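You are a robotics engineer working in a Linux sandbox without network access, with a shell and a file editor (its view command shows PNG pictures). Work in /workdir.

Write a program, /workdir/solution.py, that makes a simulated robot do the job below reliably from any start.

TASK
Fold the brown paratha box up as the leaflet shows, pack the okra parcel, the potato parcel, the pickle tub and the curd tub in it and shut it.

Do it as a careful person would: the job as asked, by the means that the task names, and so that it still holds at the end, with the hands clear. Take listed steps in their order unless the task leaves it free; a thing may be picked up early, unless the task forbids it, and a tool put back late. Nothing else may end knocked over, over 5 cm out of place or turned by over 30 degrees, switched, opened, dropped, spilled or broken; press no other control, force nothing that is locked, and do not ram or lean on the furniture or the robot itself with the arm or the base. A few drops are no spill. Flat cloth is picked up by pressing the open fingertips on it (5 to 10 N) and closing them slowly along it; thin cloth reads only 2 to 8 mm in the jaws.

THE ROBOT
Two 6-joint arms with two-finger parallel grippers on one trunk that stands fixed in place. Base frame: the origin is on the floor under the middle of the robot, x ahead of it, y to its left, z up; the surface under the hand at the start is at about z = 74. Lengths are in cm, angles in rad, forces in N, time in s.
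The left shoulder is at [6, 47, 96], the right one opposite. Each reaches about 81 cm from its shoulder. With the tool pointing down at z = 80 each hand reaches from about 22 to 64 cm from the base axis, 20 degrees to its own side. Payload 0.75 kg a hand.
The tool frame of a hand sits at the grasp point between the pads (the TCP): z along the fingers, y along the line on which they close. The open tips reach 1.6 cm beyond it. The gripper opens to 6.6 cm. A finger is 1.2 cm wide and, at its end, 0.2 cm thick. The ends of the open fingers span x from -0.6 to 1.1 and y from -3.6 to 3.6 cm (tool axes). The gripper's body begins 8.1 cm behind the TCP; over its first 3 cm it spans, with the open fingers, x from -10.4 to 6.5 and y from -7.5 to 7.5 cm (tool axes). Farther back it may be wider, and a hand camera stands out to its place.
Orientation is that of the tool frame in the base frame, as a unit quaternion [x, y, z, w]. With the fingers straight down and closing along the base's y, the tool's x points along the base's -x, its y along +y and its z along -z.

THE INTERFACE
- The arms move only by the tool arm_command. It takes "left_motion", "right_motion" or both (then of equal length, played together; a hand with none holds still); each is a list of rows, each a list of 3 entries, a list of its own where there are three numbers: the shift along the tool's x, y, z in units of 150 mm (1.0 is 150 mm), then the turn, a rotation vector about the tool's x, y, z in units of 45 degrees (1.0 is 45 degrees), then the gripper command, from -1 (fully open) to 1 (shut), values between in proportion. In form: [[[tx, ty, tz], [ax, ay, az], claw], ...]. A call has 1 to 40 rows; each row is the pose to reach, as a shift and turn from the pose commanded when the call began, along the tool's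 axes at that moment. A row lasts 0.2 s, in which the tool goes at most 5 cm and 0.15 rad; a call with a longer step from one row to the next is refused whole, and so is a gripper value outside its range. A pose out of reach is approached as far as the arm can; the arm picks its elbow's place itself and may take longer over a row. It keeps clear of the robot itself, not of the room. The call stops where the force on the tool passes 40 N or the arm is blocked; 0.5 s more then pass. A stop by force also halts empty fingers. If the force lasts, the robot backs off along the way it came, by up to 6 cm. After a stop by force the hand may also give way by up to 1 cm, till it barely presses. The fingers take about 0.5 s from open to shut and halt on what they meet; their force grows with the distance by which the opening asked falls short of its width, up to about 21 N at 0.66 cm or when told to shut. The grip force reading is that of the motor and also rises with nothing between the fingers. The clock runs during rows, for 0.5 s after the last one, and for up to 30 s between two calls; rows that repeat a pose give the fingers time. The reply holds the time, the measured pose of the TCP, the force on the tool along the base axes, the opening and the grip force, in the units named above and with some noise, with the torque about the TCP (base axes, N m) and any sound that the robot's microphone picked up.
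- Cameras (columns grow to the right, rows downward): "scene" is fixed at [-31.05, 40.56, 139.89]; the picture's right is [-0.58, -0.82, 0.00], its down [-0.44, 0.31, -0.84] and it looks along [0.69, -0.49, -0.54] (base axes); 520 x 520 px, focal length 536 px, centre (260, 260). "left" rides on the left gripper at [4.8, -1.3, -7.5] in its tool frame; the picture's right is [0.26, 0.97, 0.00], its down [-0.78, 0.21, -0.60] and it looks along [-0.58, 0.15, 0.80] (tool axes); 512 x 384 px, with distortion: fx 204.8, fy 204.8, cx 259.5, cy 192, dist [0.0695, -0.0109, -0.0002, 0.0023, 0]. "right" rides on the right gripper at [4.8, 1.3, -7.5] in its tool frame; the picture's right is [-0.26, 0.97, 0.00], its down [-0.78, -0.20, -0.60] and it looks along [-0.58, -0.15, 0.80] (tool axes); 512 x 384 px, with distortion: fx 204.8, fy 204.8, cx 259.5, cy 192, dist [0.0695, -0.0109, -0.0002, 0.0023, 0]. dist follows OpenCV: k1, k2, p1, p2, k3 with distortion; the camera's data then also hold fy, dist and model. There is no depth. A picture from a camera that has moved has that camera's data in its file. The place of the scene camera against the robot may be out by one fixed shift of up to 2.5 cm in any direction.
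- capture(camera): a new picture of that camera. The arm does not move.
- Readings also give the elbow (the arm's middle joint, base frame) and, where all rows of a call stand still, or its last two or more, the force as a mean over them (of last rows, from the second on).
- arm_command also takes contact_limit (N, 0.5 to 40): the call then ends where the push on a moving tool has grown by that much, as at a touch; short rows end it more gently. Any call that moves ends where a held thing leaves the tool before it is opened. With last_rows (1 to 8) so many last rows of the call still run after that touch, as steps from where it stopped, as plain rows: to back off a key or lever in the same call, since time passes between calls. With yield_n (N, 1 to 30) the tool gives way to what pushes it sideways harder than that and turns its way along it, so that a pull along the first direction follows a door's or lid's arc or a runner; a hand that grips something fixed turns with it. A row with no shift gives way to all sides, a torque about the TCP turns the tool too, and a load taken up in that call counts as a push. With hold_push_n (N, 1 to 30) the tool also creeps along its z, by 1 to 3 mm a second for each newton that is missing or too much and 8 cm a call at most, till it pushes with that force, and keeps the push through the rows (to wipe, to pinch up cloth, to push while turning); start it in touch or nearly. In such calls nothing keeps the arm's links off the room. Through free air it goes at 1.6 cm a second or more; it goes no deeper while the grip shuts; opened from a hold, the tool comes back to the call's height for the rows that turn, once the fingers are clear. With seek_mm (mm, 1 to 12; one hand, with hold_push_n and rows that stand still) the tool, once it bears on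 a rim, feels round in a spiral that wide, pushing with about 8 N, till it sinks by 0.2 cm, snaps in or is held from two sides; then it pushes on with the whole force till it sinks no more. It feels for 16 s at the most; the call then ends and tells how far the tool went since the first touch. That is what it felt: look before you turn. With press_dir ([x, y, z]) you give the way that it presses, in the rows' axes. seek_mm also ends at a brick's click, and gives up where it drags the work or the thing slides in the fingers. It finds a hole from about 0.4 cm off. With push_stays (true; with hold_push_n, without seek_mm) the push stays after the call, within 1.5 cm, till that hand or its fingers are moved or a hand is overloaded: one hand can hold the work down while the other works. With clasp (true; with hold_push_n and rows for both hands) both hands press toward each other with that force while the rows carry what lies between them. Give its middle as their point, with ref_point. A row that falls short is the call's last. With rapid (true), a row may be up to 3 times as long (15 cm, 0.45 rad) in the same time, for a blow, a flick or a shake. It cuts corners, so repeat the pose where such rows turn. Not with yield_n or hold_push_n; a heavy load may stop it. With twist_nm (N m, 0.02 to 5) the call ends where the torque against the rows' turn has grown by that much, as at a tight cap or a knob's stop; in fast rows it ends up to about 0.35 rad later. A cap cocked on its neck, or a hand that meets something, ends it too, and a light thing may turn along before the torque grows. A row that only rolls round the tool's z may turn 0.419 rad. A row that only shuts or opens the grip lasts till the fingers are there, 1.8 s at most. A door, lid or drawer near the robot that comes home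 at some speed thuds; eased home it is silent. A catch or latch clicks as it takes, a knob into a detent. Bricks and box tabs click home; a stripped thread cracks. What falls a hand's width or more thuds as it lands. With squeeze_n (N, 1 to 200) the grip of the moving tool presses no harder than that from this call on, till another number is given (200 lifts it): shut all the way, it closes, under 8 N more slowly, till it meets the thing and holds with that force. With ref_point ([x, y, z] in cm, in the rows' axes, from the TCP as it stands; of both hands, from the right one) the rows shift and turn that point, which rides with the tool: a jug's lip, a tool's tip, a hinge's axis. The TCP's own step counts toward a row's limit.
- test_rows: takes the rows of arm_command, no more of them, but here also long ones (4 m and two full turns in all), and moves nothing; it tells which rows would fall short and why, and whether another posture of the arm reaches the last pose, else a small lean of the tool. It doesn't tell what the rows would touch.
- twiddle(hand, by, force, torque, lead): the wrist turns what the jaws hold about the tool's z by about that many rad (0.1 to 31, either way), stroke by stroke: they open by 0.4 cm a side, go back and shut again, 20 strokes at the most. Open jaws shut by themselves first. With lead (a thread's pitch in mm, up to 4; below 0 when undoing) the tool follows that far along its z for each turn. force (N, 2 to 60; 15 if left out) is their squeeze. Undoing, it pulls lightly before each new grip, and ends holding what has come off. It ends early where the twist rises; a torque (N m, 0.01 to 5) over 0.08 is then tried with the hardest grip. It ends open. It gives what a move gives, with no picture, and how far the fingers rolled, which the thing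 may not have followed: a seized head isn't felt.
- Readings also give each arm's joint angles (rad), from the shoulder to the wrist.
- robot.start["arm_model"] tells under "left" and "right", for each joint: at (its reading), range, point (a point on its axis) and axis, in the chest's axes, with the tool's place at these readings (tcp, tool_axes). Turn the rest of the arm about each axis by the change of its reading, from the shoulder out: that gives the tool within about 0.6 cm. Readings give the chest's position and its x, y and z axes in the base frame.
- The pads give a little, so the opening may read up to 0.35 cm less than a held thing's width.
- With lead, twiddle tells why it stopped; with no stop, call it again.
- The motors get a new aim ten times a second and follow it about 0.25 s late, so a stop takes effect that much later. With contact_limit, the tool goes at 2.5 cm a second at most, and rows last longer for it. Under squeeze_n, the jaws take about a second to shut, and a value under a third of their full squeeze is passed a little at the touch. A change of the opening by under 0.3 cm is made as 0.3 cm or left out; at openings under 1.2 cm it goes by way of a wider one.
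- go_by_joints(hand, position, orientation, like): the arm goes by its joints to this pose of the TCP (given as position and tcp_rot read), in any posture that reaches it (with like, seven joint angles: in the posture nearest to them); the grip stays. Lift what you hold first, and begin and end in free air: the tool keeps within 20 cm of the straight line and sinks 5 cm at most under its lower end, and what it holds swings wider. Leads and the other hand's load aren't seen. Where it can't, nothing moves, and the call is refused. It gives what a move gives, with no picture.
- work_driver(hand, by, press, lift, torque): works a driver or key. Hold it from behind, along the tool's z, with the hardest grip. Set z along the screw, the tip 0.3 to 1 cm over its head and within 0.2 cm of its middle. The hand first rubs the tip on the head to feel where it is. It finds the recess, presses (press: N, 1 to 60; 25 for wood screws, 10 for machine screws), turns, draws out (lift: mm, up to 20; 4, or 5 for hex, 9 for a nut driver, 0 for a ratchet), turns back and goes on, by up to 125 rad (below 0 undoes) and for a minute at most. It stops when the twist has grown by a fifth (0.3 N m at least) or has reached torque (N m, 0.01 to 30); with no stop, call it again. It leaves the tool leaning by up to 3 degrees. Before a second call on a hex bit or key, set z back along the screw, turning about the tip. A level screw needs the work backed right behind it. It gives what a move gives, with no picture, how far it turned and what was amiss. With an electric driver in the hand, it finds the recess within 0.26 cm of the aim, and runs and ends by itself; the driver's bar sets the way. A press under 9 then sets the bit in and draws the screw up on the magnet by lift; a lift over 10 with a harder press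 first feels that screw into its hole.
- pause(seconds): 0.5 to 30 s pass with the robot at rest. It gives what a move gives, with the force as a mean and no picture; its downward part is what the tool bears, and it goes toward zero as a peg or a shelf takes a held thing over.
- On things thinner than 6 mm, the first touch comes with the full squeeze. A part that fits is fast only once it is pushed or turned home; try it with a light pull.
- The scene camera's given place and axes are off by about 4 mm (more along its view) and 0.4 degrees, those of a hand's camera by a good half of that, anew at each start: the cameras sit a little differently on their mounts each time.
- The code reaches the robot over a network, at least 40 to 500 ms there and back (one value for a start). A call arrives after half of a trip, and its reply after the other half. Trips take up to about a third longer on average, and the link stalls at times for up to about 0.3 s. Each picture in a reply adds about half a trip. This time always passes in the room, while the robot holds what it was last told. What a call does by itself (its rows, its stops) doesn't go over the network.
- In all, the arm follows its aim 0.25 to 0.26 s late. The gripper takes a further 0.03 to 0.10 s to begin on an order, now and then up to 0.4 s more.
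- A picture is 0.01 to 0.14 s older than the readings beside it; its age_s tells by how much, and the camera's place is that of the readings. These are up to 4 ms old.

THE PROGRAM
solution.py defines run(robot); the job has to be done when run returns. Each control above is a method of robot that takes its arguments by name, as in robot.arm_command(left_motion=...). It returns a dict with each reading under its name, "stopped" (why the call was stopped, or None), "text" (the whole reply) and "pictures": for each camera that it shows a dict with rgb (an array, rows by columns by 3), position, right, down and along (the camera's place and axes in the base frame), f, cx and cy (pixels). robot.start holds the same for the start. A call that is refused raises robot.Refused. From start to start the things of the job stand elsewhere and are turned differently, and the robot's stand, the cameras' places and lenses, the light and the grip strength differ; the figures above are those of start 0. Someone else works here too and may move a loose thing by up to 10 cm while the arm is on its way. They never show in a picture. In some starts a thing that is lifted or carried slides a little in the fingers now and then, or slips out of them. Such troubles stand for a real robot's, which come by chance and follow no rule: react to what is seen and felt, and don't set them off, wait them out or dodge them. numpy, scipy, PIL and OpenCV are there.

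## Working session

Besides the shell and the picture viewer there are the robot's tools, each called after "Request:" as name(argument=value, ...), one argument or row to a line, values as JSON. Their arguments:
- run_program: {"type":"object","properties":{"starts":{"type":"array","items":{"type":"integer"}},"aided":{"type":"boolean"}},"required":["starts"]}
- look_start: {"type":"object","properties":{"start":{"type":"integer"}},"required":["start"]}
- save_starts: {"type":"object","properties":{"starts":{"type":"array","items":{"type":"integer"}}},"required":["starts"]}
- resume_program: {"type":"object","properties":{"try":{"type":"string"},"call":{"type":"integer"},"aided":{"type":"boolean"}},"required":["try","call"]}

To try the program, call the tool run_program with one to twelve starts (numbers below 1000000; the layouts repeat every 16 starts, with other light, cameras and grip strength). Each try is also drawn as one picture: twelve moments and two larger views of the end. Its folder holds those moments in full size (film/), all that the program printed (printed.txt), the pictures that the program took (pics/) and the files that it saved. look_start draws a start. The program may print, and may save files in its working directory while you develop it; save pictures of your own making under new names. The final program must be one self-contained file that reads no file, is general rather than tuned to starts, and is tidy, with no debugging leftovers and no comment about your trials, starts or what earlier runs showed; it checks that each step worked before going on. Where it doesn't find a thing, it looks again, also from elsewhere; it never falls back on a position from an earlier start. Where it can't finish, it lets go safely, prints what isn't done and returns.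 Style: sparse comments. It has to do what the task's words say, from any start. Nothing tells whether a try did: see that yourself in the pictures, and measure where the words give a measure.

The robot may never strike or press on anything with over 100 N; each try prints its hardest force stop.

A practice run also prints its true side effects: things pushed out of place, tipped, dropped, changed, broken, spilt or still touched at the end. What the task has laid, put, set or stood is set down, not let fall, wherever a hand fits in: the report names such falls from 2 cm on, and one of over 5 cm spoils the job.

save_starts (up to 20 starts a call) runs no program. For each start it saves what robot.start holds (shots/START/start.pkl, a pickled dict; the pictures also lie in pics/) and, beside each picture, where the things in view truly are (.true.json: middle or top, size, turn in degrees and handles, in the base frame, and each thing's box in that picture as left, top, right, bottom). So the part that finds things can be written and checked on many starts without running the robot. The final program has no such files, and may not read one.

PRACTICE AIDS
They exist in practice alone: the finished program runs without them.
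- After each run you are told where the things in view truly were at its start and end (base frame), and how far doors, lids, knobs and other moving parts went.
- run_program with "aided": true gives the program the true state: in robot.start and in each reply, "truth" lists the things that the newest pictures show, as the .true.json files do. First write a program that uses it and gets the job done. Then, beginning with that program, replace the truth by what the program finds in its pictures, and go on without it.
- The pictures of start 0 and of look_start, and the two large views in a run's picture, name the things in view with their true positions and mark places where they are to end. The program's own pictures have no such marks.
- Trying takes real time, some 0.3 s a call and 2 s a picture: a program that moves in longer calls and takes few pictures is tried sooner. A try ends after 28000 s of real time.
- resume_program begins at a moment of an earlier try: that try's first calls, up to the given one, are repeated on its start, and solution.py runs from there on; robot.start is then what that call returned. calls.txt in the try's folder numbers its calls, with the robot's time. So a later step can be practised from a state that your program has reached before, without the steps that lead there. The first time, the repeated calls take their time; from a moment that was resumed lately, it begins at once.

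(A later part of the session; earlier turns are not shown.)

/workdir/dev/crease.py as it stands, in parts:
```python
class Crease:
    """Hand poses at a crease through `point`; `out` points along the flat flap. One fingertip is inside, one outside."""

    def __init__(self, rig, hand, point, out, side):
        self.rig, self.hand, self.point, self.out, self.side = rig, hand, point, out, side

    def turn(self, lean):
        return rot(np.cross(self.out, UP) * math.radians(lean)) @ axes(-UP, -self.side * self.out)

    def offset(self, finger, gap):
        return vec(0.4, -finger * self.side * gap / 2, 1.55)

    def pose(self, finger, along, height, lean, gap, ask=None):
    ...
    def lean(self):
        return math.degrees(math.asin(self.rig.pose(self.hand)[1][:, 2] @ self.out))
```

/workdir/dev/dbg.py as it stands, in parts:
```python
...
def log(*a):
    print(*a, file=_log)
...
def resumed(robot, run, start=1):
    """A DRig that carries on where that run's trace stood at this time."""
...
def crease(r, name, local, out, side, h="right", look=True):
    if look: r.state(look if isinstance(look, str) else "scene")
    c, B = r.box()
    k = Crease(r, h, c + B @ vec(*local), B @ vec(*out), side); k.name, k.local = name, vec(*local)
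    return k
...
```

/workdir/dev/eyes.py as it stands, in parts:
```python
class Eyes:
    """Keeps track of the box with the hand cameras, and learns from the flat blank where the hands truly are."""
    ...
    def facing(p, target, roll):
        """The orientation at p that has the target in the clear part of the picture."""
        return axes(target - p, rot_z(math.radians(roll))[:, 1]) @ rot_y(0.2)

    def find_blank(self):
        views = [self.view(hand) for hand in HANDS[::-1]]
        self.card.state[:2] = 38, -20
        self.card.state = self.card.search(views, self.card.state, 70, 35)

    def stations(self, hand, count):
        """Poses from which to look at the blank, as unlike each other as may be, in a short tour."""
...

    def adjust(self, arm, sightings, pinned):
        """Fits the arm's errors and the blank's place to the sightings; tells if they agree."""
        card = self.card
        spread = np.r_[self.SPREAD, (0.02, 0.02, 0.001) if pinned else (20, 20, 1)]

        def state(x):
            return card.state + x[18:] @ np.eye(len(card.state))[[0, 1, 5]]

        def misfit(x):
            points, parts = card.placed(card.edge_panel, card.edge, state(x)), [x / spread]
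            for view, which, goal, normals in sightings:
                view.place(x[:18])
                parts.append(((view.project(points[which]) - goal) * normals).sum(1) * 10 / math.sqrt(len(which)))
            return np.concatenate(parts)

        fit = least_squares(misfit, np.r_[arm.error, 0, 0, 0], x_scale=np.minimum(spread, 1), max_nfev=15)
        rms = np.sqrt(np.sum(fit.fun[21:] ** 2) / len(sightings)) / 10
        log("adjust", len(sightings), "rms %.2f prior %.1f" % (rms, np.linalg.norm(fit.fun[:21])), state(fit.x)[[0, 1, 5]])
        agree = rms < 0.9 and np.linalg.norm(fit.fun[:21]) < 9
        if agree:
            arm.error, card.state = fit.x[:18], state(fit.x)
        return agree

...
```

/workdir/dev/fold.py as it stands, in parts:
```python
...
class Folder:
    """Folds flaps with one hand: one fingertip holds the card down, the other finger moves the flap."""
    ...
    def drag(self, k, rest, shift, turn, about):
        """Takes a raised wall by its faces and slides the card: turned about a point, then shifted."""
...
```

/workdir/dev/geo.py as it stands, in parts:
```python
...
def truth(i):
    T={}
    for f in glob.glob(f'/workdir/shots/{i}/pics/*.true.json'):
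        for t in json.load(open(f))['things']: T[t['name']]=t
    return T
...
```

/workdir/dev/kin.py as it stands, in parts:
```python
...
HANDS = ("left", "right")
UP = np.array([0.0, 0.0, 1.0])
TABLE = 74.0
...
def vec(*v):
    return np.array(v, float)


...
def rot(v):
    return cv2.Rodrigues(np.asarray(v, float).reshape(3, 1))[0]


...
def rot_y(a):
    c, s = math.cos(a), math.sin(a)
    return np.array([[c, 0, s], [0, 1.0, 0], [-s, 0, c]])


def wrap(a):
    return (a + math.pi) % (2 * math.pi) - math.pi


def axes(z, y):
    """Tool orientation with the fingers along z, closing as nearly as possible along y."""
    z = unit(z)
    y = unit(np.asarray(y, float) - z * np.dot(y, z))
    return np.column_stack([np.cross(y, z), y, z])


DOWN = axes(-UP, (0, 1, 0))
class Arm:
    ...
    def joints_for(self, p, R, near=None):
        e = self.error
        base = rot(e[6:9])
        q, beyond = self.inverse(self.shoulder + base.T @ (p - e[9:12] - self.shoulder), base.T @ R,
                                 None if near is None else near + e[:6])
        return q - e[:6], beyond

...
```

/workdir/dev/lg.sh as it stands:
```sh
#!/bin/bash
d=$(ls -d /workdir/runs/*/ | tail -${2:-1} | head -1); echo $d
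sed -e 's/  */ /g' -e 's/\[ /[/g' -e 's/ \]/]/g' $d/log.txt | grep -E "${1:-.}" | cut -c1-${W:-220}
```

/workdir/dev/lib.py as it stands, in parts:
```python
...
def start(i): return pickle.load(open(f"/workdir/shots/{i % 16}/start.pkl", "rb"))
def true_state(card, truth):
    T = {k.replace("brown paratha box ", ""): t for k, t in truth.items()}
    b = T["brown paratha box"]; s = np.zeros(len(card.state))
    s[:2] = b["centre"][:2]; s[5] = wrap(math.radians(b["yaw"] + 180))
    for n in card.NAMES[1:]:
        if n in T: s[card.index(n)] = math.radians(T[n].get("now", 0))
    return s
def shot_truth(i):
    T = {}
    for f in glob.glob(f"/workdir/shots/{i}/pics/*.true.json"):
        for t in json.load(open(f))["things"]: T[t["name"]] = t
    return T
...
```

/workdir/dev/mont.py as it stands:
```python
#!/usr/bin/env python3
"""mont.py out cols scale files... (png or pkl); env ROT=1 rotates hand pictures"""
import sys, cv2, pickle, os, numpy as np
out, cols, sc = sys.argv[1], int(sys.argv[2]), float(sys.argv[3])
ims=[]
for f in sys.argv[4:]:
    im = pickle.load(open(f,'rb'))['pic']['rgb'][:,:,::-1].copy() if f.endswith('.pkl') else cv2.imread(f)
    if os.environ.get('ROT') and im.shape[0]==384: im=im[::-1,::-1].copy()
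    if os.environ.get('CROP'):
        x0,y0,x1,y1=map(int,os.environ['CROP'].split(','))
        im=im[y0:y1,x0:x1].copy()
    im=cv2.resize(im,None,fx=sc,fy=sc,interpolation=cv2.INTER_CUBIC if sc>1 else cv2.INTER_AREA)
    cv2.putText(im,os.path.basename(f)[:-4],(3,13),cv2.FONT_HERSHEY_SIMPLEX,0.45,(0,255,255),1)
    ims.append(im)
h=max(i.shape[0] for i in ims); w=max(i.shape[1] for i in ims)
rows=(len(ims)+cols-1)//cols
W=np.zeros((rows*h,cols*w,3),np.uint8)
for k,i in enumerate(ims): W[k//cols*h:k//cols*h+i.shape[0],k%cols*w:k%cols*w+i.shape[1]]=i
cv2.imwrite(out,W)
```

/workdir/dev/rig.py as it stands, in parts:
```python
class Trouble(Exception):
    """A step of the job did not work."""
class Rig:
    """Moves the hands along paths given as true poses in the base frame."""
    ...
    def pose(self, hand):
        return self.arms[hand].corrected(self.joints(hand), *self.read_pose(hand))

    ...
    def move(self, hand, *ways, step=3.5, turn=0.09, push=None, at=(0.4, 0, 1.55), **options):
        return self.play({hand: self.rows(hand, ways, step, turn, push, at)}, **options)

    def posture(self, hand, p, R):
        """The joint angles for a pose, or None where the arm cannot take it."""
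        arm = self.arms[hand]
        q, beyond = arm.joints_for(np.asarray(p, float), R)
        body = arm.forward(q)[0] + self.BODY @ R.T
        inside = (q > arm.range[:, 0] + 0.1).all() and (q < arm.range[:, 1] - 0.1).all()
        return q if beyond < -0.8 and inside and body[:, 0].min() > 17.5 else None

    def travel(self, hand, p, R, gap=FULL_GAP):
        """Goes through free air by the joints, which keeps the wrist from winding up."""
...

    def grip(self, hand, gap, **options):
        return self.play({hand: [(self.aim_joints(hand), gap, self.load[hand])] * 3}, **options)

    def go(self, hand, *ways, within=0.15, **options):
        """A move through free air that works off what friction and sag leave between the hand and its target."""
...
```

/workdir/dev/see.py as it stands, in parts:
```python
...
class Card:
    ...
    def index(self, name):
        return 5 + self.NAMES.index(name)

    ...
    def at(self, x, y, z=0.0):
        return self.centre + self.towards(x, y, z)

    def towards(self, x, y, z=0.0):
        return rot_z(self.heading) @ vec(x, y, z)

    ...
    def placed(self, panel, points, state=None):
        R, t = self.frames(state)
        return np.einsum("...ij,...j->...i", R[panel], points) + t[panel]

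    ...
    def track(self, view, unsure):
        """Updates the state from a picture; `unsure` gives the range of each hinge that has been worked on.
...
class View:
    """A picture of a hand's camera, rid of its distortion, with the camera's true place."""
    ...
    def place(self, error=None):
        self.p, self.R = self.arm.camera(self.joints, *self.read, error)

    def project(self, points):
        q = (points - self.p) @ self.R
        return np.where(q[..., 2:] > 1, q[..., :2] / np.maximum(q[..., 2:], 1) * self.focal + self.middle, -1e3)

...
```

Request:
run_program(
  starts=[1,2,5,12],
  aided=true,
)

```text
start 1: the program ran to its end; ended at 68 s after 34 calls; force stops 0; side effects: none; picture: runs/041_start1/film.png
truly, at the start (base frame, cm): brown paratha box middle [32.5, -30.1, 74.1], turned -174.0 degrees; okra parcel middle [46.1, 9.1, 75.6], turned 133.0 degrees; brown paratha box inside top [32.5, -30.2, 74.2], turned -174.0 degrees; potato parcel middle [41.4, 14.1, 75.6], turned 135.0 degrees; pickle tub middle [37.4, 0.5, 75.8], turned 134.0 degrees; curd tub middle [32.4, 5.7, 75.8], turned 134.0 degrees; brown paratha box left side middle [44.7, -28.9, 74.1], turned to 0.0 degrees (shut 90.0, open 0.0); brown paratha box front wall middle [31.2, -17.6, 74.1], turned to -0.0 degrees (shut 90.0, open 0.0); brown paratha box left front ear middle [43.3, -16.3, 74.1], turned to -0.0 degrees (shut 90.0, open 0.0); brown paratha box wall top middle [30.9, -14.8, 74.1], turned to -0.0 degrees (shut 90.0, open 0.0); brown paratha box inner wall middle [30.6, -12.0, 74.1], turned to -0.0 degrees (shut 90.0, open 0.0); brown paratha box back wall middle [33.8, -42.6, 74.1], turned to -0.0 degrees (shut 90.0, open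 0.0); brown paratha box right side middle [20.4, -31.4, 74.1], turned to 0.0 degrees (shut 90.0, open 0.0); brown paratha box left back ear middle [45.9, -41.3, 74.1], turned to 0.0 degrees (shut 90.0, open 0.0); order tray middle [40.3, 8.3, 74.6], turned 134.0 degrees; leaflet middle [65.2, -33.4, 87.3], turned -88.0 degrees
truly, at the end (base frame, cm): brown paratha box middle [32.5, -30.1, 74.1], turned -174.0 degrees; okra parcel middle [46.1, 9.1, 75.6], turned 133.0 degrees; brown paratha box inside top [32.5, -30.2, 74.2], turned -174.0 degrees; potato parcel middle [41.4, 14.1, 75.6], turned 135.0 degrees; pickle tub middle [37.4, 0.5, 75.8], turned 134.0 degrees; curd tub middle [32.4, 5.7, 75.8], turned 134.0 degrees; order tray middle [40.3, 8.3, 74.6], turned 134.0 degrees; brown paratha box inner wall middle [30.6, -12.0, 74.1], turned to -0.0 degrees (shut 90.0, open 0.0); brown paratha box wall top middle [30.9, -14.8, 74.1], turned to -0.0 degrees (shut 90.0, open 0.0); brown paratha box front wall middle [31.2, -17.6, 74.1], turned to -0.0 degrees (shut 90.0, open 0.0); brown paratha box lid middle [35.1, -54.8, 74.1], turned to 0.0 degrees (shut 90.0, open 0.0); brown paratha box right lid wing middle [23.9, -56.3, 74.1], turned to 0.0 degrees (shut 90.0, open 0.0); brown paratha box back wall middle [33.8, -42.6, 74.1], turned to -0.0 degrees (shut 90.0, open 0.0); brown paratha box left front ear middle [43.3, -16.3, 74.1], turned to -0.0 degrees (shut 90.0, open 0.0); brown paratha box right front ear middle [19.1, -18.8, 74.1], turned to -0.0 degrees (shut 90.0, open 0.0); brown paratha box right back ear middle [21.7, -43.8, 74.1], turned to 0.0 degrees (shut 90.0, open 0.0)
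truly, parts that move: brown paratha box left side turns from 90 (shut) to 0 (open) degrees: 0 at the start, 0 to 0 on the way, 0 at the end; brown paratha box front wall turns from 90 (shut) to 0 (open) degrees: -0 at the start, -0 to -0 on the way, -0 at the end; brown paratha box left front ear turns from 90 (shut) to 0 (open) degrees: -0 at the start, -0 to -0 on the way, -0 at the end; brown paratha box wall top turns from 90 (shut) to 0 (open) degrees: -0 at the start, -0 to -0 on the way, -0 at the end; brown paratha box inner wall turns from 90 (shut) to 0 (open) degrees: -0 at the start, -0 to -0 on the way, -0 at the end; brown paratha box back wall turns from 90 (shut) to 0 (open) degrees: -0 at the start, -0 to -0 on the way, -0 at the end; brown paratha box right side turns from 90 (shut) to 0 (open) degrees: 0 at the start, 0 to 0 on the way, 0 at the end; brown paratha box left back ear turns from 90 (shut) to 0 (open) degrees: 0 at the start, 0 to 0 on the way, 0 at the end

start 2: the program ran to its end; ended at 79 s after 34 calls; force stops 0; side effects: none; picture: runs/041_start2/film.png
truly, at the start (base frame, cm): brown paratha box middle [34.7, -37.1, 74.1], turned -177.0 degrees; okra parcel middle [44.2, 1.4, 75.6], turned 99.0 degrees; brown paratha box inside top [34.7, -37.2, 74.2], turned -177.0 degrees; potato parcel middle [43.0, 8.1, 75.6], turned 101.0 degrees; pickle tub middle [32.1, -1.0, 75.8], turned 100.0 degrees; curd tub middle [30.8, 6.1, 75.8], turned 100.0 degrees; order tray middle [38.9, 3.9, 74.6], turned 100.0 degrees; brown paratha box front wall middle [34.0, -24.6, 74.1], turned to -0.0 degrees (shut 90.0, open 0.0); brown paratha box wall top middle [33.9, -21.7, 74.1], turned to -0.0 degrees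 (shut 90.0, open 0.0); brown paratha box inner wall middle [33.7, -18.9, 74.1], turned to -0.0 degrees (shut 90.0, open 0.0); brown paratha box right front ear middle [21.9, -25.2, 74.1], turned to -0.0 degrees (shut 90.0, open 0.0); brown paratha box right side middle [22.5, -37.8, 74.1], turned to 0.0 degrees (shut 90.0, open 0.0); brown paratha box left front ear middle [46.2, -23.8, 74.1], turned to -0.0 degrees (shut 90.0, open 0.0); brown paratha box left side middle [46.9, -36.5, 74.1], turned to 0.0 degrees (shut 90.0, open 0.0); brown paratha box back wall middle [35.4, -49.7, 74.1], turned to -0.0 degrees (shut 90.0, open 0.0); brown paratha box right back ear middle [23.3, -50.3, 74.1], turned to 0.0 degrees (shut 90.0, open 0.0)
truly, at the end (base frame, cm): brown paratha box middle [34.7, -37.1, 74.1], turned -177.0 degrees; okra parcel middle [44.2, 1.4, 75.6], turned 99.0 degrees; brown paratha box inside top [34.7, -37.2, 74.2], turned -177.0 degrees; potato parcel middle [43.0, 8.1, 75.6], turned 101.0 degrees; pickle tub middle [32.1, -1.0, 75.8], turned 100.0 degrees; curd tub middle [30.8, 6.1, 75.8], turned 100.0 degrees; brown paratha box inner wall middle [33.7, -18.9, 74.1], turned to -0.0 degrees (shut 90.0, open 0.0); brown paratha box right back ear middle [23.3, -50.3, 74.1], turned to 0.0 degrees (shut 90.0, open 0.0); brown paratha box back wall middle [35.4, -49.7, 74.1], turned to -0.0 degrees (shut 90.0, open 0.0); order tray middle [38.9, 3.9, 74.6], turned 100.0 degrees; brown paratha box wall top middle [33.9, -21.7, 74.1], turned to -0.0 degrees (shut 90.0, open 0.0); brown paratha box left front ear middle [46.2, -23.8, 74.1], turned to -0.0 degrees (shut 90.0, open 0.0); brown paratha box front wall middle [34.0, -24.6, 74.1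], turned to -0.0 degrees (shut 90.0, open 0.0); brown paratha box right lid wing middle [24.8, -62.9, 74.1], turned to 0.0 degrees (shut 90.0, open 0.0); brown paratha box lid middle [36.1, -61.9, 74.1], turned to 0.0 degrees (shut 90.0, open 0.0); brown paratha box right side middle [22.5, -37.8, 74.1], turned to 0.0 degrees (shut 90.0, open 0.0)
truly, parts that move: brown paratha box front wall turns from 90 (shut) to 0 (open) degrees: -0 at the start, -0 to -0 on the way, -0 at the end; brown paratha box wall top turns from 90 (shut) to 0 (open) degrees: -0 at the start, -0 to -0 on the way, -0 at the end; brown paratha box inner wall turns from 90 (shut) to 0 (open) degrees: -0 at the start, -0 to -0 on the way, -0 at the end; brown paratha box right front ear turns from 90 (shut) to 0 (open) degrees: -0 at the start, -0 to -0 on the way, -0 at the end; brown paratha box right side turns from 90 (shut) to 0 (open) degrees: 0 at the start, 0 to 0 on the way, 0 at the end; brown paratha box left front ear turns from 90 (shut) to 0 (open) degrees: -0 at the start, -0 to -0 on the way, -0 at the end; brown paratha box left side turns from 90 (shut) to 0 (open) degrees: 0 at the start, 0 to 0 on the way, 0 at the end; brown paratha box back wall turns from 90 (shut) to 0 (open) degrees: -0 at the start, -0 to -0 on the way, -0 at the end

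start 5: the program ran to its end; ended at 62 s after 34 calls; force stops 0; side effects: none; picture: runs/041_start5/film.png
truly, at the start (base frame, cm): brown paratha box middle [49.7, -27.2, 74.1], turned -171.0 degrees; okra parcel middle [58.0, 9.8, 75.6], turned 136.0 degrees; brown paratha box inside top [49.8, -27.4, 74.2], turned -171.0 degrees; potato parcel middle [53.0, 14.4, 75.6], turned 138.0 degrees; pickle tub middle [49.8, 0.6, 75.8], turned 137.0 degrees; curd tub middle [44.5, 5.5, 75.8], turned 137.0 degrees; brown paratha box right front ear middle [35.7, -16.7, 74.1], turned to -0.0 degrees (shut 90.0, open 0.0); brown paratha box right side middle [37.7, -29.2, 74.1], turned to 0.0 degrees (shut 90.0, open 0.0); brown paratha box front wall middle [47.7, -14.8, 74.1], turned to -0.0 degrees (shut 90.0, open 0.0); brown paratha box wall top middle [47.3, -12.0, 74.1], turned to -0.0 degrees (shut 90.0, open 0.0); brown paratha box inner wall middle [46.8, -9.3, 74.1], turned to -0.0 degrees (shut 90.0, open 0.0); order tray middle [52.2, 8.6, 74.6], turned 137.0 degrees; brown paratha box right back ear middle [39.7, -41.5, 74.1], turned to 0.0 degrees (shut 90.0, open 0.0); brown paratha box back wall middle [51.7, -39.7, 74.1], turned to -0.0 degrees (shut 90.0, open 0.0); brown paratha box left front ear middle [59.8, -12.8, 74.1], turned to -0.0 degrees (shut 90.0, open 0.0); brown paratha box left side middle [61.8, -25.3, 74.1], turned to 0.0 degrees (shut 90.0, open 0.0)
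truly, at the end (base frame, cm): brown paratha box middle [49.7, -27.2, 74.1], turned -171.0 degrees; okra parcel middle [58.0, 9.8, 75.6], turned 136.0 degrees; brown paratha box inside top [49.8, -27.4, 74.2], turned -171.0 degrees; potato parcel middle [53.0, 14.4, 75.6], turned 138.0 degrees; pickle tub middle [49.8, 0.6, 75.8], turned 137.0 degrees; curd tub middle [44.5, 5.5, 75.8], turned 137.0 degrees; brown paratha box right lid wing middle [42.5, -53.9, 74.1], turned to 0.0 degrees (shut 90.0, open 0.0); brown paratha box right back ear middle [39.7, -41.5, 74.1], turned to 0.0 degrees (shut 90.0, open 0.0); brown paratha box right side middle [37.7, -29.2, 74.1], turned to 0.0 degrees (shut 90.0, open 0.0); brown paratha box lid middle [53.7, -51.7, 74.1], turned to 0.0 degrees (shut 90.0, open 0.0); brown paratha box right front ear middle [35.7, -16.7, 74.1], turned to -0.0 degrees (shut 90.0, open 0.0); order tray middle [52.2, 8.6, 74.6], turned 137.0 degrees; brown paratha box inner wall middle [46.8, -9.3, 74.1], turned to -0.0 degrees (shut 90.0, open 0.0); brown paratha box back wall middle [51.7, -39.7, 74.1], turned to -0.0 degrees (shut 90.0, open 0.0); brown paratha box wall top middle [47.3, -12.0, 74.1], turned to -0.0 degrees (shut 90.0, open 0.0); brown paratha box lid flap middle [55.5, -63.3, 74.1], turned to 0.0 degrees (shut 90.0, open 0.0)
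truly, parts that move: brown paratha box right front ear turns from 90 (shut) to 0 (open) degrees: -0 at the start, -0 to -0 on the way, -0 at the end; brown paratha box right side turns from 90 (shut) to 0 (open) degrees: 0 at the start, 0 to 0 on the way, 0 at the end; brown paratha box front wall turns from 90 (shut) to 0 (open) degrees: -0 at the start, -0 to -0 on the way, -0 at the end; brown paratha box wall top turns from 90 (shut) to 0 (open) degrees: -0 at the start, -0 to -0 on the way, -0 at the end; brown paratha box inner wall turns from 90 (shut) to 0 (open) degrees: -0 at the start, -0 to -0 on the way, -0 at the end; brown paratha box right back ear turns from 90 (shut) to 0 (open) degrees: 0 at the start, 0 to 0 on the way, 0 at the end; brown paratha box back wall turns from 90 (shut) to 0 (open) degrees: -0 at the start, -0 to -0 on the way, -0 at the end; brown paratha box left front ear turns from 90 (shut) to 0 (open) degrees: -0 at the start, -0 to -0 on the way, -0 at the end

start 12: the program ran to its end; ended at 99 s after 52 calls; force stops 0; side effects: none; picture: runs/041_start12/film.png
truly, at the start (base frame, cm): brown paratha box middle [27.9, -9.9, 74.1], turned 164.0 degrees; okra parcel middle [41.0, 19.6, 75.6], turned 84.0 degrees; brown paratha box inside top [27.9, -10.1, 74.2], turned 164.0 degrees; potato parcel middle [41.6, 26.4, 75.6], turned 86.0 degrees; pickle tub middle [28.7, 20.6, 75.8], turned 85.0 degrees; curd tub middle [29.4, 27.7, 75.8], turned 85.0 degrees; order tray middle [36.5, 23.4, 74.6], turned 85.0 degrees; brown paratha box front wall middle [31.3, 2.2, 74.1], turned to -0.0 degrees (shut 90.0, open 0.0); brown paratha box left front ear middle [43.1, -1.1, 74.1], turned to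 -0.0 degrees (shut 90.0, open 0.0); brown paratha box wall top middle [32.1, 4.9, 74.1], turned to -0.0 degrees (shut 90.0, open 0.0); brown paratha box left side middle [39.7, -13.3, 74.1], turned to 0.0 degrees (shut 90.0, open 0.0); brown paratha box inner wall middle [32.8, 7.6, 74.1], turned to -0.0 degrees (shut 90.0, open 0.0); brown paratha box right front ear middle [19.6, 5.5, 74.1], turned to -0.0 degrees (shut 90.0, open 0.0); brown paratha box right side middle [16.1, -6.6, 74.1], turned to -0.0 degrees (shut 90.0, open 0.0); brown paratha box back wall middle [24.5, -22.0, 74.1], turned to -0.0 degrees (shut 90.0, open 0.0); brown paratha box left back ear middle [36.2, -25.3, 74.1], turned to 0.0 degrees (shut 90.0, open 0.0)
truly, at the end (base frame, cm): brown paratha box middle [27.9, -9.9, 74.1], turned 164.0 degrees; okra parcel middle [41.0, 19.6, 75.6], turned 84.0 degrees; brown paratha box inside top [27.9, -10.1, 74.2], turned 164.0 degrees; potato parcel middle [41.6, 26.4, 75.6], turned 86.0 degrees; pickle tub middle [28.7, 20.6, 75.8], turned 85.0 degrees; curd tub middle [29.4, 27.7, 75.8], turned 85.0 degrees; brown paratha box inner wall middle [32.8, 7.6, 74.1], turned to -0.0 degrees (shut 90.0, open 0.0); order tray middle [36.5, 23.4, 74.6], turned 85.0 degrees; brown paratha box wall top middle [32.1, 4.9, 74.1], turned to -0.0 degrees (shut 90.0, open 0.0); brown paratha box right front ear middle [19.6, 5.5, 74.1], turned to -0.0 degrees (shut 90.0, open 0.0); brown paratha box front wall middle [31.3, 2.2, 74.1], turned to -0.0 degrees (shut 90.0, open 0.0); brown paratha box left front ear middle [43.1, -1.1, 74.1], turned to -0.0 degrees (shut 90.0, open 0.0); brown paratha box lid flap middle [18.0, -45.1, 74.1], turned to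 0.0 degrees (shut 90.0, open 0.0); brown paratha box right side middle [16.1, -6.6, 74.1], turned to -0.0 degrees (shut 90.0, open 0.0); brown paratha box left lid wing middle [32.0, -37.2, 74.1], turned to 0.0 degrees (shut 90.0, open 0.0); brown paratha box lid middle [21.2, -33.8, 74.1], turned to 0.0 degrees (shut 90.0, open 0.0)
truly, parts that move: brown paratha box front wall turns from 90 (shut) to 0 (open) degrees: -0 at the start, -0 to -0 on the way, -0 at the end; brown paratha box left front ear turns from 90 (shut) to 0 (open) degrees: -0 at the start, -0 to -0 on the way, -0 at the end; brown paratha box wall top turns from 90 (shut) to 0 (open) degrees: -0 at the start, -0 to -0 on the way, -0 at the end; brown paratha box left side turns from 90 (shut) to 0 (open) degrees: 0 at the start, 0 to 0 on the way, 0 at the end; brown paratha box inner wall turns from 90 (shut) to 0 (open) degrees: -0 at the start, -0 to -0 on the way, -0 at the end; brown paratha box right front ear turns from 90 (shut) to 0 (open) degrees: -0 at the start, -0 to -0 on the way, -0 at the end; brown paratha box right side turns from 90 (shut) to 0 (open) degrees: -0 at the start, -0 to -0 on the way, -0 at the end; brown paratha box back wall turns from 90 (shut) to 0 (open) degrees: -0 at the start, -0 to -0 on the way, -0 at the end
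```

```bash
cd /workdir; for i in 4 3 2 1; do W=260 dev/lg.sh 'blank|ERR|adjust [78]|stopped|reach' $i; done
```

```text
/workdir/runs/041_start1/
blank [34.5 -33. 0. 0. 0. 0.13] true [32.5 -30.1 74.] 0.10471975511965978
adjust 7 rms 0.26 prior 2.5 [31.55 -28.58 0.14]
adjust 8 rms 0.26 prior 2.5 [31.54 -28.58 0.14]
adjust 7 rms 0.34 prior 5.7 [31.56 -28.59 0.14]
ERR left [-0.04808, 0.01426, -0.00758, 0.04991, 0.01903, 0.06502, -0.01069, -0.00936, 0.00075, -3.25385, 0.92669, -0.51397, 0.00206, 0.00619, 0.00285, -0.03053, 0.12185, 0.45239]
ERR right [0.0, 0.0147, -0.00738, 0.11558, 0.0138, -0.0857, 0.00583, -0.0053, 0.0, 1e-05, 1e-05, 0.03305, 0.00067, 0.00092, 0.00081, 0.05309, -0.10776, 0.42335]
blank [31.56 -28.59 0. 0. 0. 0.14] true [32.5 -30.1 74.] 0.10471975511965978
/workdir/runs/041_start12/
blank [28. -9.5 0. 0. 0. -0.31] true [27.9 -9.9 74.] -0.2792526803190925
adjust 7 rms 0.36 prior 0.9 [27.48 -9.66 -0.26]
adjust 8 rms 0.37 prior 1.1 [27.52 -9.67 -0.27]
adjust 7 rms 1.00 prior 5.7 [27.52 -9.68 -0.27]
adjust 7 rms 0.36 prior 2.8 [27.53 -9.68 -0.27]
ERR left [-0.01245, -0.00029, -0.00708, 0.01367, -0.004, 0.04582, -0.0042, 0.00101, 0.00019, -1.13866, 0.19151, -0.32229, -0.0007, -0.0004, -0.00088, -0.05596, -0.1024, 0.59533]
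ERR right [5e-05, 0.00891, 0.00082, 0.02147, 0.00456, -0.04871, -3e-05, -0.0062, 0.0, -5e-05, 2e-05, -0.08923, -0.00023, 0.00149, 0.00087, 0.02406, -0.00496, -0.13514]
blank [27.53 -9.68 0. 0. 0. -0.27] true [27.9 -9.9 74.] -0.2792526803190925
/workdir/runs/041_start2/
blank [35. -40. 0. 0. 0. 0.09] true [34.7 -37.1 74.] 0.05235987755982989
adjust 7 rms 0.27 prior 1.8 [34.94 -36.73 0.07]
adjust 8 rms 0.26 prior 1.7 [34.95 -36.73 0.07]
adjust 7 rms 0.22 prior 2.7 [34.95 -36.73 0.06]
ERR left [0.0095, 0.01018, -0.00778, -0.05357, -0.02538, 0.03765, -0.00028, -0.00769, -0.00015, -0.93935, 0.03374, -0.44455, -0.00361, -8e-05, -0.00063, 0.10611, 0.15381, 0.48697]
ERR right [-0.0, -0.01226, -0.00176, 0.03656, -0.0183, -0.00124, 0.00055, 0.01575, -0.0, -1e-05, -0.0, -0.1771, 0.0004, -0.00035, -0.00055, 0.12563, 0.001, -0.0463]
blank [34.95 -36.73 0. 0. 0. 0.06] true [34.7 -37.1 74.] 0.05235987755982989
/workdir/runs/041_start5/
blank [50. -27. 0. 0. 0. 0.22] true [49.7 -27.2 74.] 0.15707963267948966
adjust 7 rms 0.23 prior 1.4 [49.76 -27.45 0.16]
adjust 8 rms 0.25 prior 1.3 [49.83 -27.44 0.16]
adjust 7 rms 0.25 prior 1.8 [49.83 -27.44 0.16]
ERR left [0.01048, 0.01499, -0.00055, -0.01406, -0.00222, -0.03397, -0.00436, -0.01338, -0.00016, 0.38134, 0.07793, -0.25926, -0.00333, 0.00046, 0.00096, 0.01455, 0.05652, -0.10678]
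ERR right [2e-05, 0.00381, -0.00685, -0.00483, 0.00366, 0.0548, -0.00416, 0.0017, 0.0, -9e-05, -2e-05, -0.15354, -0.00121, -8e-05, 4e-05, 0.19602, -0.13467, -0.15614]
blank [49.83 -27.44 0. 0. 0. 0.16] true [49.7 -27.2 74.] 0.15707963267948966
```

```bash
cd /workdir/dev; grep -E "sighting|adjust" ../runs/041_start12/log.txt | sed -n '17,34p' | cut -c1-90
python3 - <<'EOF'
s=open('eyes.py').read()
a=s.index('    def adjust(')
s=s[:a]+'''    def adjust(self, sightings):
        """Fits the arms' errors and the blank's place to the sightings; tells if they agree."""
        card, arms = self.card, list(self.rig.arms.values())
        spread = np.r_[self.SPREAD, self.SPREAD, 20, 20, 1]

        def state(x):
            return card.state + x[36:] @ np.eye(len(card.state))[[0, 1, 5]]

        def misfit(x):
            points, parts = card.placed(card.edge_panel, card.edge, state(x)), [x / spread]
            for view, which, goal, normals in sightings:
                view.place(x[:36].reshape(2, 18)[arms.index(view.arm)])
                parts.append(((view.project(points[which]) - goal) * normals).sum(1) * 10 / math.sqrt(len(which)))
            return parts

        fit = least_squares(lambda x: np.concatenate(misfit(x)), np.r_[arms[0].error, arms[1].error, 0, 0, 0],
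                            x_scale=np.minimum(spread, 1), max_nfev=15, ftol=1e-4)
        misfits = [np.linalg.norm(part) for part in misfit(fit.x)]
        log("adjust", len(sightings), "worst %.1f prior %.1f" % (max(misfits[1:]), misfits[0]), state(fit.x)[[0, 1, 5]])
        agree = max(misfits) < 8
        if agree:
            arms[0].error, arms[1].error, card.state = fit.x[:18], fit.x[18:36], state(fit.x)
        return agree

    def calibrate(self):
        """Has each hand look at the blank from all round; begins anew if the blank was moved meanwhile."""
        rig = self.rig
        for _ in range(3):
            self.find_blank()
            sightings = []
            for hand, other in (HANDS[::-1], HANDS):
                rig.park(other)
                seen = 0
                for p, R in self.stations(hand, 9):
                    rig.travel(hand, p, R)
                    sighting = self.sighting(self.view(hand))
                    if sighting and self.adjust(sightings + [sighting]):
                        sightings.append(sighting)
                        seen += 1
                if seen < 7:
                    break
            else:
                return
        raise Trouble("the hand cameras did not see the blank well enough")
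'''
open('eyes.py','w').write(s)
s=open('rig.py').read()
s=s.replace('''    def grip(self, hand, gap, **options):''','''    def park(self, hand):
        return self.travel(hand, (30, 38 if hand == "left" else -52, 102), DOWN)

    def grip(self, hand, gap, **options):''')
open('rig.py','w').write(s)
EOF
cat > t7.py <<'EOF'
import os; os.environ["PARTS"] = "kin.py rig.py see.py eyes.py"
from lib import *
import lib
lib.log = lambda *a: None
class Fake:
    def __init__(s, i): s.start = start(i)
    def capture(s, camera): return s.start
for i in map(int, sys.argv[1:]):
    r = Rig(Fake(i)); E = Eyes(r); t = time.time(); E.find_blank(); S = []; out = []
    for f in sorted(glob.glob(f"../runs/041_start{i}/p*.pkl"))[2:]:
        pic = pickle.load(open(f, "rb"))["pic"]; h = pic["camera"]
        s = E.sighting(View(pic, r.arms[h], E.tints[h]))
        lib.log = lambda *a: out.append(a)
        ok = s and E.adjust(S + [s])
        lib.log = lambda *a: None
        if ok: S.append(s)
        else: print("rejected", f, s and out[-1])
    s = true_state(E.card, shot_truth(i))
    print(i, out[-1], (E.card.state - s)[[0, 1, 5]] * (1, 1, 57.3), "%.0fs" % (time.time() - t))
    for h in HANDS: print(h, r.arms[h].error.round(5).tolist() if i == 1 else r.arms[h].error)
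EOF
python3 t7.py 1 2 5 12
```

```text
adjust 8 rms 0.37 prior 1.1 [27.52 -9.67 -0.27]
sighting [-0.34  0.92  0.13  0.01 -0.   -0.06] 219 0.77
adjust 1 rms 0.21 prior 1.3 [27.52 -9.67 -0.27]
sighting [ 0.28 -1.13  0.37 -0.01 -0.01  0.01] 129 1.00
adjust 2 rms 0.25 prior 2.0 [27.52 -9.67 -0.27]
sighting [ 0.46 -0.14 -0.07  0.03  0.01  0.01] 94 1.00
adjust 3 rms 0.36 prior 2.2 [27.52 -9.67 -0.27]
sighting [-0.15 -0.72  0.4  -0.01  0.   -0.01] 248 1.00
adjust 4 rms 0.36 prior 2.3 [27.52 -9.68 -0.27]
sighting [ 0.01 -0.08  0.27  0.    0.03  0.  ] 109 0.90
adjust 5 rms 0.39 prior 2.8 [27.52 -9.68 -0.27]
sighting [ 0.96  0.11 -1.72  0.07 -0.05  0.06] 174 0.72
adjust 6 rms 0.90 prior 8.3 [27.52 -9.68 -0.27]
sighting [-0.18  0.19  0.73 -0.02  0.    0.  ] 278 1.00
adjust 7 rms 1.00 prior 5.7 [27.52 -9.68 -0.27]
sighting [ 0.97  0.36  0.33 -0.02  0.    0.  ] 298 0.82
adjust 1 rms 0.21 prior 0.8 [27.52 -9.68 -0.27]
sighting [ 0.44  1.44  1.06  0.01  0.01 -0.  ] 222 0.84
1 ('adjust', 15, 'worst 4.4 prior 4.0', array([ 32.24, -29.99,   0.1 ])) [-0.26  0.11 -0.03] 4s
left [-0.01595, 0.01427, -0.00761, 0.04969, 0.01903, 0.06177, -0.01107, -0.00775, 0.00025, -0.01746, 0.42455, -0.48307, 0.0021, 0.00672, 0.00332, -0.03846, 0.12027, 0.47023]
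right [-0.03742, 0.01467, -0.0074, 0.11556, 0.01385, -0.08573, 0.00563, -0.00559, -0.00058, 0.01749, -0.42454, 0.02918, 0.00071, 0.00093, 0.00082, 0.05197, -0.10594, 0.42401]
2 ('adjust', 15, 'worst 3.7 prior 2.9', array([ 35.08, -37.04,   0.05])) [0.38 0.06 0.07] 4s
left [ 0.02  0.01 -0.01 -0.05 -0.03  0.04 -0.   -0.01 -0.   -0.02 -0.01 -0.42 -0.    0.   -0.    0.11  0.16  0.5 ]
right [-0.01 -0.01 -0.    0.04 -0.02 -0.    0.    0.02 -0.    0.02  0.01 -0.18  0.   -0.   -0.    0.12  0.   -0.05]
5 ('adjust', 15, 'worst 3.2 prior 2.2', array([ 49.74, -27.29,   0.16])) [ 0.04 -0.09  0.25] 4s
left [ 0.01  0.01 -0.   -0.01 -0.   -0.03 -0.   -0.01 -0.   -0.    0.05 -0.25 -0.    0.    0.    0.01  0.06 -0.11]
right [ 0.    0.   -0.01 -0.    0.    0.05 -0.    0.    0.    0.   -0.05 -0.15 -0.   -0.    0.    0.2  -0.13 -0.16]
rejected ../runs/041_start12/p011.pkl None
rejected ../runs/041_start12/p034.pkl ('adjust', 14, 'worst 12.5 prior 6.1', array([ 27.41, -10.42,  -0.26]))
rejected ../runs/041_start12/p050.pkl None
12 ('adjust', 21, 'worst 6.7 prior 2.4', array([ 28.02, -10.02,  -0.28])) [ 0.12 -0.12 -0.03] 6s
left [-0.   -0.   -0.01  0.01 -0.    0.04 -0.    0.    0.   -0.01  0.06 -0.32 -0.   -0.   -0.   -0.06 -0.1   0.58]
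right [-0.01  0.01  0.    0.02  0.   -0.05 -0.   -0.01 -0.    0.01 -0.06 -0.09 -0.    0.    0.    0.02 -0.   -0.13]
```

```bash
cd /workdir/dev
python3 - <<'EOF'
s=open('crease.py').read()
s=s.replace('''    def __init__(self, rig, hand, point, out, side):
        self.rig, self.hand, self.point, self.out, self.side = rig, hand, point, out, side

    def turn(self, lean):
        return rot(np.cross(self.out, UP) * math.radians(lean)) @ axes(-UP, -self.side * self.out)

    def offset(self, finger, gap):
        return vec(0.4, -finger * self.side * gap / 2, 1.55)
''','''    def __init__(self, rig, hand, point, out, side, skew=0):
        self.rig, self.hand, self.point, self.out, self.side, self.skew = rig, hand, point, out, side, skew

    def turn(self, lean):
        upright = axes(-UP, -self.side * self.out) @ rot_y(math.radians(self.skew))
        return rot(np.cross(self.out, UP) * math.radians(lean)) @ upright

    def offset(self, finger, gap):
        return vec(0.4 - np.clip(self.skew / 20, -0.5, 0.5), -finger * self.side * gap / 2, 1.55)
''')
s=s.replace('''        return math.degrees(math.asin(self.rig.pose(self.hand)[1][:, 2] @ self.out))''','''        fingers = self.rig.pose(self.hand)[1][:, 2]
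        return math.degrees(math.atan2(fingers @ self.out, -fingers[2]))''')
open('crease.py','w').write(s)
s=open('dbg.py').read()
s+='''

ERR = {1: dict(left=np.array([-0.01595, 0.01427, -0.00761, 0.04969, 0.01903, 0.06177, -0.01107, -0.00775, 0.00025, -0.01746, 0.42455, -0.48307, 0.0021, 0.00672, 0.00332, -0.03846, 0.12027, 0.47023]) + np.r_[np.zeros(9), .26, -.11, np.zeros(7)],
    right=np.array([-0.03742, 0.01467, -0.0074, 0.11556, 0.01385, -0.08573, 0.00563, -0.00559, -0.00058, 0.01749, -0.42454, 0.02918, 0.00071, 0.00093, 0.00082, 0.05197, -0.10594, 0.42401]) + np.r_[np.zeros(9), .26, -.11, np.zeros(7)])}
def true_state(r, card):
    b = r.truth["brown paratha box"]; s = card.state.copy()
    s[:2] = b["centre"][:2]; s[5] = wrap(math.radians(b["yaw"] + 180))
    for n in card.NAMES[1:]:
        if n in r.truth: s[card.index(n)] = math.radians(r.truth[n].get("now", 0))
    return s
def compare(r, card, *tag):
    s = true_state(r, card); e = card.state - s
    log("SEE", r.calls, *tag, card.state[:2], "%.0f" % math.degrees(card.heading), "err", e[:2], "%.1f" % math.degrees(e[5]),
        " ".join("%s=%.0f/%.0f" % ("".join(w[0] for w in n.split()), card[n], math.degrees(s[card.index(n)])) for n in card.NAMES[1:] if abs(card[n]) > 4 or abs(s[card.index(n)]) > 0.07))
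def setup(robot, run, start=1):
    r = resumed(robot, run, start)
    for h in HANDS: r.arms[h].error = ERR[start][h]
    E = Eyes(r); r.state(); E.card.state = true_state(r, E.card)
    return r, E
'''
open('dbg.py','w').write(s)
EOF
cat > e22.py <<'EOF'
def run(robot):
    r, E = setup(robot, "038_start1"); card = E.card
    F = Folder(r, "right")
    r.park("left")
    k = Crease(r, "right", card.at(9.6, 0), card.towards(1, 0), 1)
    F.drag(k, card["left side"], vec(30, -22, TABLE) - card.centre, -card.heading, card.centre)
    card.state[[0, 1, 5]] = 30, -22, 0
    p = vec(30, -30, 100)
    r.travel("right", p, E.facing(p, card.at(0, 3), 60))
    walls = {"front wall": (0, 95), "inner wall": (30, 110)}
    compare(r, card, "%.2f" % card.track(E.view("right"), walls))
    hold = Crease(r, "right", card.at(0, -7), card.towards(1, 0), -1, skew=20)
    r.travel("right", *hold.pose(0, 0, 10, 0, 4))
    r.go("right", hold.pose(0, 0, 1, 0, 4))
    for f in (5, 20):
        r.move("right", hold.pose(0, 0, 0.2, 0, 4), hold.pose(0, 0, 0.2, 0, 4), push=-f * UP, at=hold.offset(0, 4))
    p = vec(27, 0, 97)
    r.travel("left", p, E.facing(p, card.at(0, 8), -20))
    compare(r, card, "%.2f" % card.track(E.view("left"), walls))
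    r.state("scene")
EOF
cat > t8.py <<'EOF'
import os; os.environ["PARTS"] = "kin.py rig.py see.py eyes.py crease.py"
from lib import *
class Fake:
    def __init__(s, i): s.start = start(i)
r = Rig(Fake(1))
for skew in (-20, 20):
    k = Crease(r, "right", vec(30, -29, 74), vec(1, 0, 0), -1, skew); p, R, _ = k.pose(0, 0, 1, 0, 4); print(skew, R[:, 2], R[:, 0], r.posture("right", p, R))
for skew in (0, 15, 25, -25):
    k = Crease(r, "left", vec(30, -12, 74), vec(0, 1, 0), -1, skew)
    for lean, h in ((0, 1.3), (-35, 4), (-35, 10)):
        p, R, _ = k.pose(1, 0, h, lean, 1); print(skew, lean, R[:, 2], *r.arms["left"].joints_for(p, R), r.posture("left", p, R) is not None)
EOF
python3 t8.py
```

```text
-20 [ 0.   -0.34 -0.94] [ 0.    0.94 -0.34] [ 0.8   0.43  2.13 -0.32  0.86  2.61]
20 [ 0.    0.34 -0.94] [0.   0.94 0.34] [0.42 0.3  2.44 0.92 0.4  1.14]
0 0 [ 0.  0. -1.] [ 1.18  1.36  0.2  -0.    1.58  1.18] 3.728415755056062 False
0 -35 [ 0.   -0.57 -0.82] [1.09 0.88 1.21 0.52 0.56 0.72] -7.571971156142723 True
0 -35 [ 0.   -0.57 -0.82] [1.09 0.77 1.18 0.44 0.67 0.82] -7.242818557094196 True
15 0 [-0.26  0.   -0.97] [1.11 1.37 0.2  0.24 1.69 1.12] 5.814564602557212 False
15 -35 [-0.26 -0.55 -0.79] [1.02 0.99 0.99 0.71 0.9  0.55] -4.705442238458502 True
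15 -35 [-0.26 -0.55 -0.79] [1.02 0.9  0.97 0.66 0.99 0.64] -4.454993451926683 True
25 0 [-0.42  0.   -0.91] [1.06 1.39 0.2  0.39 1.76 1.1 ] 7.465359371459769 False
25 -35 [-0.42 -0.52 -0.74] [0.97 1.14 0.73 0.78 1.16 0.55] -2.1459470082595473 False
25 -35 [-0.42 -0.52 -0.74] [0.97 1.05 0.71 0.75 1.24 0.63] -2.012621133489084 True
-25 0 [ 0.42  0.   -0.91] [ 1.31  1.39  0.2  -0.42  1.45  1.34] 0.9613442773395775 False
-25 -35 [ 0.42 -0.52 -0.74] [ 1.25  0.82  1.36 -0.78  0.35  2.06] -10.054123089461015 True
-25 -35 [ 0.42 -0.52 -0.74] [ 1.25  0.71  1.35 -0.59  0.44  1.85] -9.86721688755847 True
```

```bash
cd /workdir/dev; cat > e22.py <<'EOF'
def run(robot):
    r, E = setup(robot, "038_start1"); card = E.card
    F = Folder(r, "right")
    r.park("left")
    k = Crease(r, "right", card.at(9.6, 0), card.towards(1, 0), 1)
    F.drag(k, card["left side"], vec(29, -20.5, TABLE) - card.centre, -0.17 - card.heading, card.centre)
    card.state[[0, 1, 5]] = 29, -20.5, -0.17
    p = vec(30, -30, 100)
    r.travel("right", p, E.facing(p, card.at(0, 3), 60))
    walls = {"front wall": (0, 95), "inner wall": (30, 110)}
    compare(r, card, "%.2f" % card.track(E.view("right"), walls))
    hold = Crease(r, "right", card.at(1.5, -7.5), card.towards(1, 0), -1, skew=12)
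    r.travel("right", *hold.pose(0, 0, 10, 0, 3))
    r.go("right", hold.pose(0, 0, 1, 0, 3))
    for f in (5, 20):
        r.move("right", hold.pose(0, 0, 0.2, 0, 3), hold.pose(0, 0, 0.2, 0, 3), push=-f * UP, at=hold.offset(0, 3))
    p = vec(28, 3, 95)
    r.travel("left", p, E.facing(p, card.at(0, 8), -20))
    compare(r, card, "%.2f" % card.track(E.view("left"), walls))
    r.state("scene")
EOF
./mk.sh kin.py rig.py see.py eyes.py crease.py fold.py dbg.py e22.py; tail -3 ../runs/038_start1/calls.txt
```

```text
353 513.5 s arm_command
354 513.6 s capture
355 513.9 s capture
```

Request:
resume_program(
  try="038_start1",
  call=355,
  aided=true,
)

```text
start 1: the program ran to its end; ended at 547 s after 20 calls; force stops 0; side effects: order box is still touched; order box right side is still touched; picture: runs/042_start1/film.png
truly, at the start (base frame, cm): brown paratha box middle [32.5, -30.1, 74.1], turned -174.0 degrees; okra parcel middle [46.1, 9.1, 75.6], turned 133.0 degrees; brown paratha box inside top [32.5, -30.2, 74.2], turned -174.0 degrees; potato parcel middle [41.4, 14.1, 75.6], turned 135.0 degrees; pickle tub middle [37.4, 0.5, 75.8], turned 134.0 degrees; curd tub middle [32.4, 5.7, 75.8], turned 134.0 degrees; brown paratha box left side middle [44.7, -28.9, 74.1], turned to 0.0 degrees (shut 90.0, open 0.0); brown paratha box front wall middle [31.2, -17.6, 74.1], turned to -0.0 degrees (shut 90.0, open 0.0); brown paratha box left front ear middle [43.3, -16.3, 74.1], turned to -0.0 degrees (shut 90.0, open 0.0); brown paratha box wall top middle [30.9, -14.8, 74.1], turned to -0.0 degrees (shut 90.0, open 0.0); brown paratha box inner wall middle [30.6, -12.0, 74.1], turned to -0.0 degrees (shut 90.0, open 0.0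); brown paratha box back wall middle [33.8, -42.6, 74.1], turned to -0.0 degrees (shut 90.0, open 0.0); brown paratha box right side middle [20.4, -31.4, 74.1], turned to 0.0 degrees (shut 90.0, open 0.0); brown paratha box left back ear middle [45.9, -41.3, 74.1], turned to 0.0 degrees (shut 90.0, open 0.0); order tray middle [40.3, 8.3, 74.6], turned 134.0 degrees; leaflet middle [65.2, -33.4, 87.3], turned -88.0 degrees
truly, at the end (base frame, cm): brown paratha box middle [29.0, -20.8, 74.1], turned 171.0 degrees; okra parcel middle [46.1, 9.2, 75.6], turned 133.0 degrees; brown paratha box inside top [29.0, -20.9, 74.2], turned 171.0 degrees; potato parcel middle [41.5, 14.2, 75.6], turned 135.0 degrees; pickle tub middle [37.4, 0.6, 75.8], turned 134.0 degrees; curd tub middle [32.4, 5.8, 75.8], turned 134.0 degrees; brown paratha box back wall middle [27.0, -33.2, 74.1], turned to 0.1 degrees (shut 90.0, open 0.0); brown paratha box left back ear middle [34.6, -32.2, 77.0], turned to 75.4 degrees (shut 90.0, open 0.0); brown paratha box right back ear middle [20.3, -29.8, 76.9], turned to 78.0 degrees (shut 90.0, open 0.0); brown paratha box left side middle [38.8, -22.3, 76.7], turned to 81.7 degrees (shut 90.0, open 0.0); brown paratha box right side middle [19.2, -19.3, 76.7], turned to 84.3 degrees (shut 90.0, open 0.0); brown paratha box lid middle [25.1, -45.3, 74.1], turned to -0.1 degrees (shut 90.0, open 0.0); brown paratha box inner wall middle [31.0, -7.7, 80.2], turned to 71.4 degrees (shut 90.0, open 0.0); brown paratha box left front ear middle [37.6, -11.7, 77.1], turned to 78.2 degrees (shut 90.0, open 0.0); brown paratha box front wall middle [30.8, -9.0, 75.8], turned to 41.5 degrees (shut 90.0, open 0.0); brown paratha box left lid wing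 middle [36.3, -47.4, 74.1], turned to 0.4 degrees (shut 90.0, open 0.0)
truly, parts that move: brown paratha box left side turns from 90 (shut) to 0 (open) degrees: 0 at the start, 0 to 90.4 on the way, 81.7 at the end; brown paratha box front wall turns from 90 (shut) to 0 (open) degrees: -0 at the start, -0 to 46.9 on the way, 41.5 at the end; brown paratha box left front ear turns from 90 (shut) to 0 (open) degrees: -0 at the start, -0 to 87.9 on the way, 78.2 at the end; brown paratha box wall top turns from 90 (shut) to 0 (open) degrees: -0 at the start, -0.1 to -0 on the way, -0.1 at the end; brown paratha box inner wall turns from 90 (shut) to 0 (open) degrees: -0 at the start, -0 to 71.4 on the way, 71.4 at the end; brown paratha box back wall turns from 90 (shut) to 0 (open) degrees: -0 at the start, -0.1 to 0.1 on the way, 0.1 at the end; brown paratha box right side turns from 90 (shut) to 0 (open) degrees: 0 at the start, 0 to 84.5 on the way, 84.3 at the end; brown paratha box left back ear turns from 90 (shut) to 0 (open) degrees: 0 at the start, 0 to 75.4 on the way, 75.4 at the end
```

```bash
cd /workdir; W=190 dev/lg.sh 'SEE|STATE|stop|reach|^3[6-9]'; d=$(ls -d runs/*/ | tail -1); ROT=1 python3 dev/mont.py v/m.png 3 0.85 $(ls $d/p*.pkl | tail -3); tail -2 $d/calls.txt
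```

```text
/workdir/runs/042_start1/
resume keys ['stops so far', 'taken', 'truth'] []
347 STATE [38.2, -35.9, 74.1] -179.0 0 {'inner wall': 71.4, 'front wall': 46.9, 'right front ear': 75.5, 'left front ear': 74.3, 'right side': 76.5, 'left side': 75.0, 'right back ear': 78.1
SEE 357 1.00 [29.17 -20.86] -9 err [0.17 -0.06] 0.0 fw=23/42 iw=82/71 ls=84/82 lfe=77/78 lbe=78/75 rs=81/84 rfe=77/81 rbe=78/78
360 t539.9 r 1 at [29.33 -28.87 76.36] err [-0.12 -0.15 -0.18] [0. 0.3 -0.5] F [1.8 2.6 -4.1] gap 2.98 0.0 | [29.0, -20.8, 74.1] 171.0 0 fw=42 lbe=75 lfe=78 ls=82 rbe=78 rfe=81 rs=84
361 t540.8 r 1 at [29.52 -28.77 76.59] err [0.07 -0.05 0.06] [-0.3 0.2 -0.3] F [0.1 -0.9 -3.6] gap 2.98 0.0 | [29.0, -20.8, 74.1] 171.0 0 fw=42 lbe=75 lfe=78 ls=82 rbe=78 rfe=81 rs=84
362 t541.9 r 2 at [29.6 -28.66 75.77] err [0.15 0.06 0.04] [-0.1 -0.1 -0.] F [-1.1 -0.4 3.] gap 2.98 0.1 | [29.0, -20.8, 74.1] 171.0 0 fw=42 lbe=75 lfe=78 ls=82 rbe=78 rfe=81 rs=84
363 t543.0 r 2 at [29.58 -28.68 75.66] err [0.13 0.05 -0.07] [-0.1 0.1 0.] F [-1. -0.2 14.9] gap 2.94 0.1 | [29.0, -20.8, 74.1] 171.0 0 fw=42 lbe=75 lfe=78 ls=82 rbe=78 rfe=81 rs=84
364 t545.5 l 9 at [27.87 2.9 95.09] err [-0.13 -0.1 0.09] [-0. -0.4 -0.1] F [-2.2 3.8 0.8] gap 6.59 0.1 | [29.0, -20.8, 74.1] 171.0 0 fw=42 iw=71 lbe=75 lfe=78 ls=82 rbe=78 rs=84
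SEE 365 0.76 [29.1 -20.68] -9 err [0.1 0.12] 0.1 fw=41/42 iw=74/71 ls=84/82 lfe=78/78 lbe=78/75 rs=82/84 rfe=77/81 rbe=78/78
366 STATE [29.0, -20.8, 74.1] 171.0 0 {'inner wall': 71.4, 'front wall': 41.5, 'left front ear': 78.2, 'right side': 84.3, 'left side': 81.7, 'right back ear': 78.0, 'left back ear': 75.4}
374 545.6 s capture
375 546.6 s capture
```

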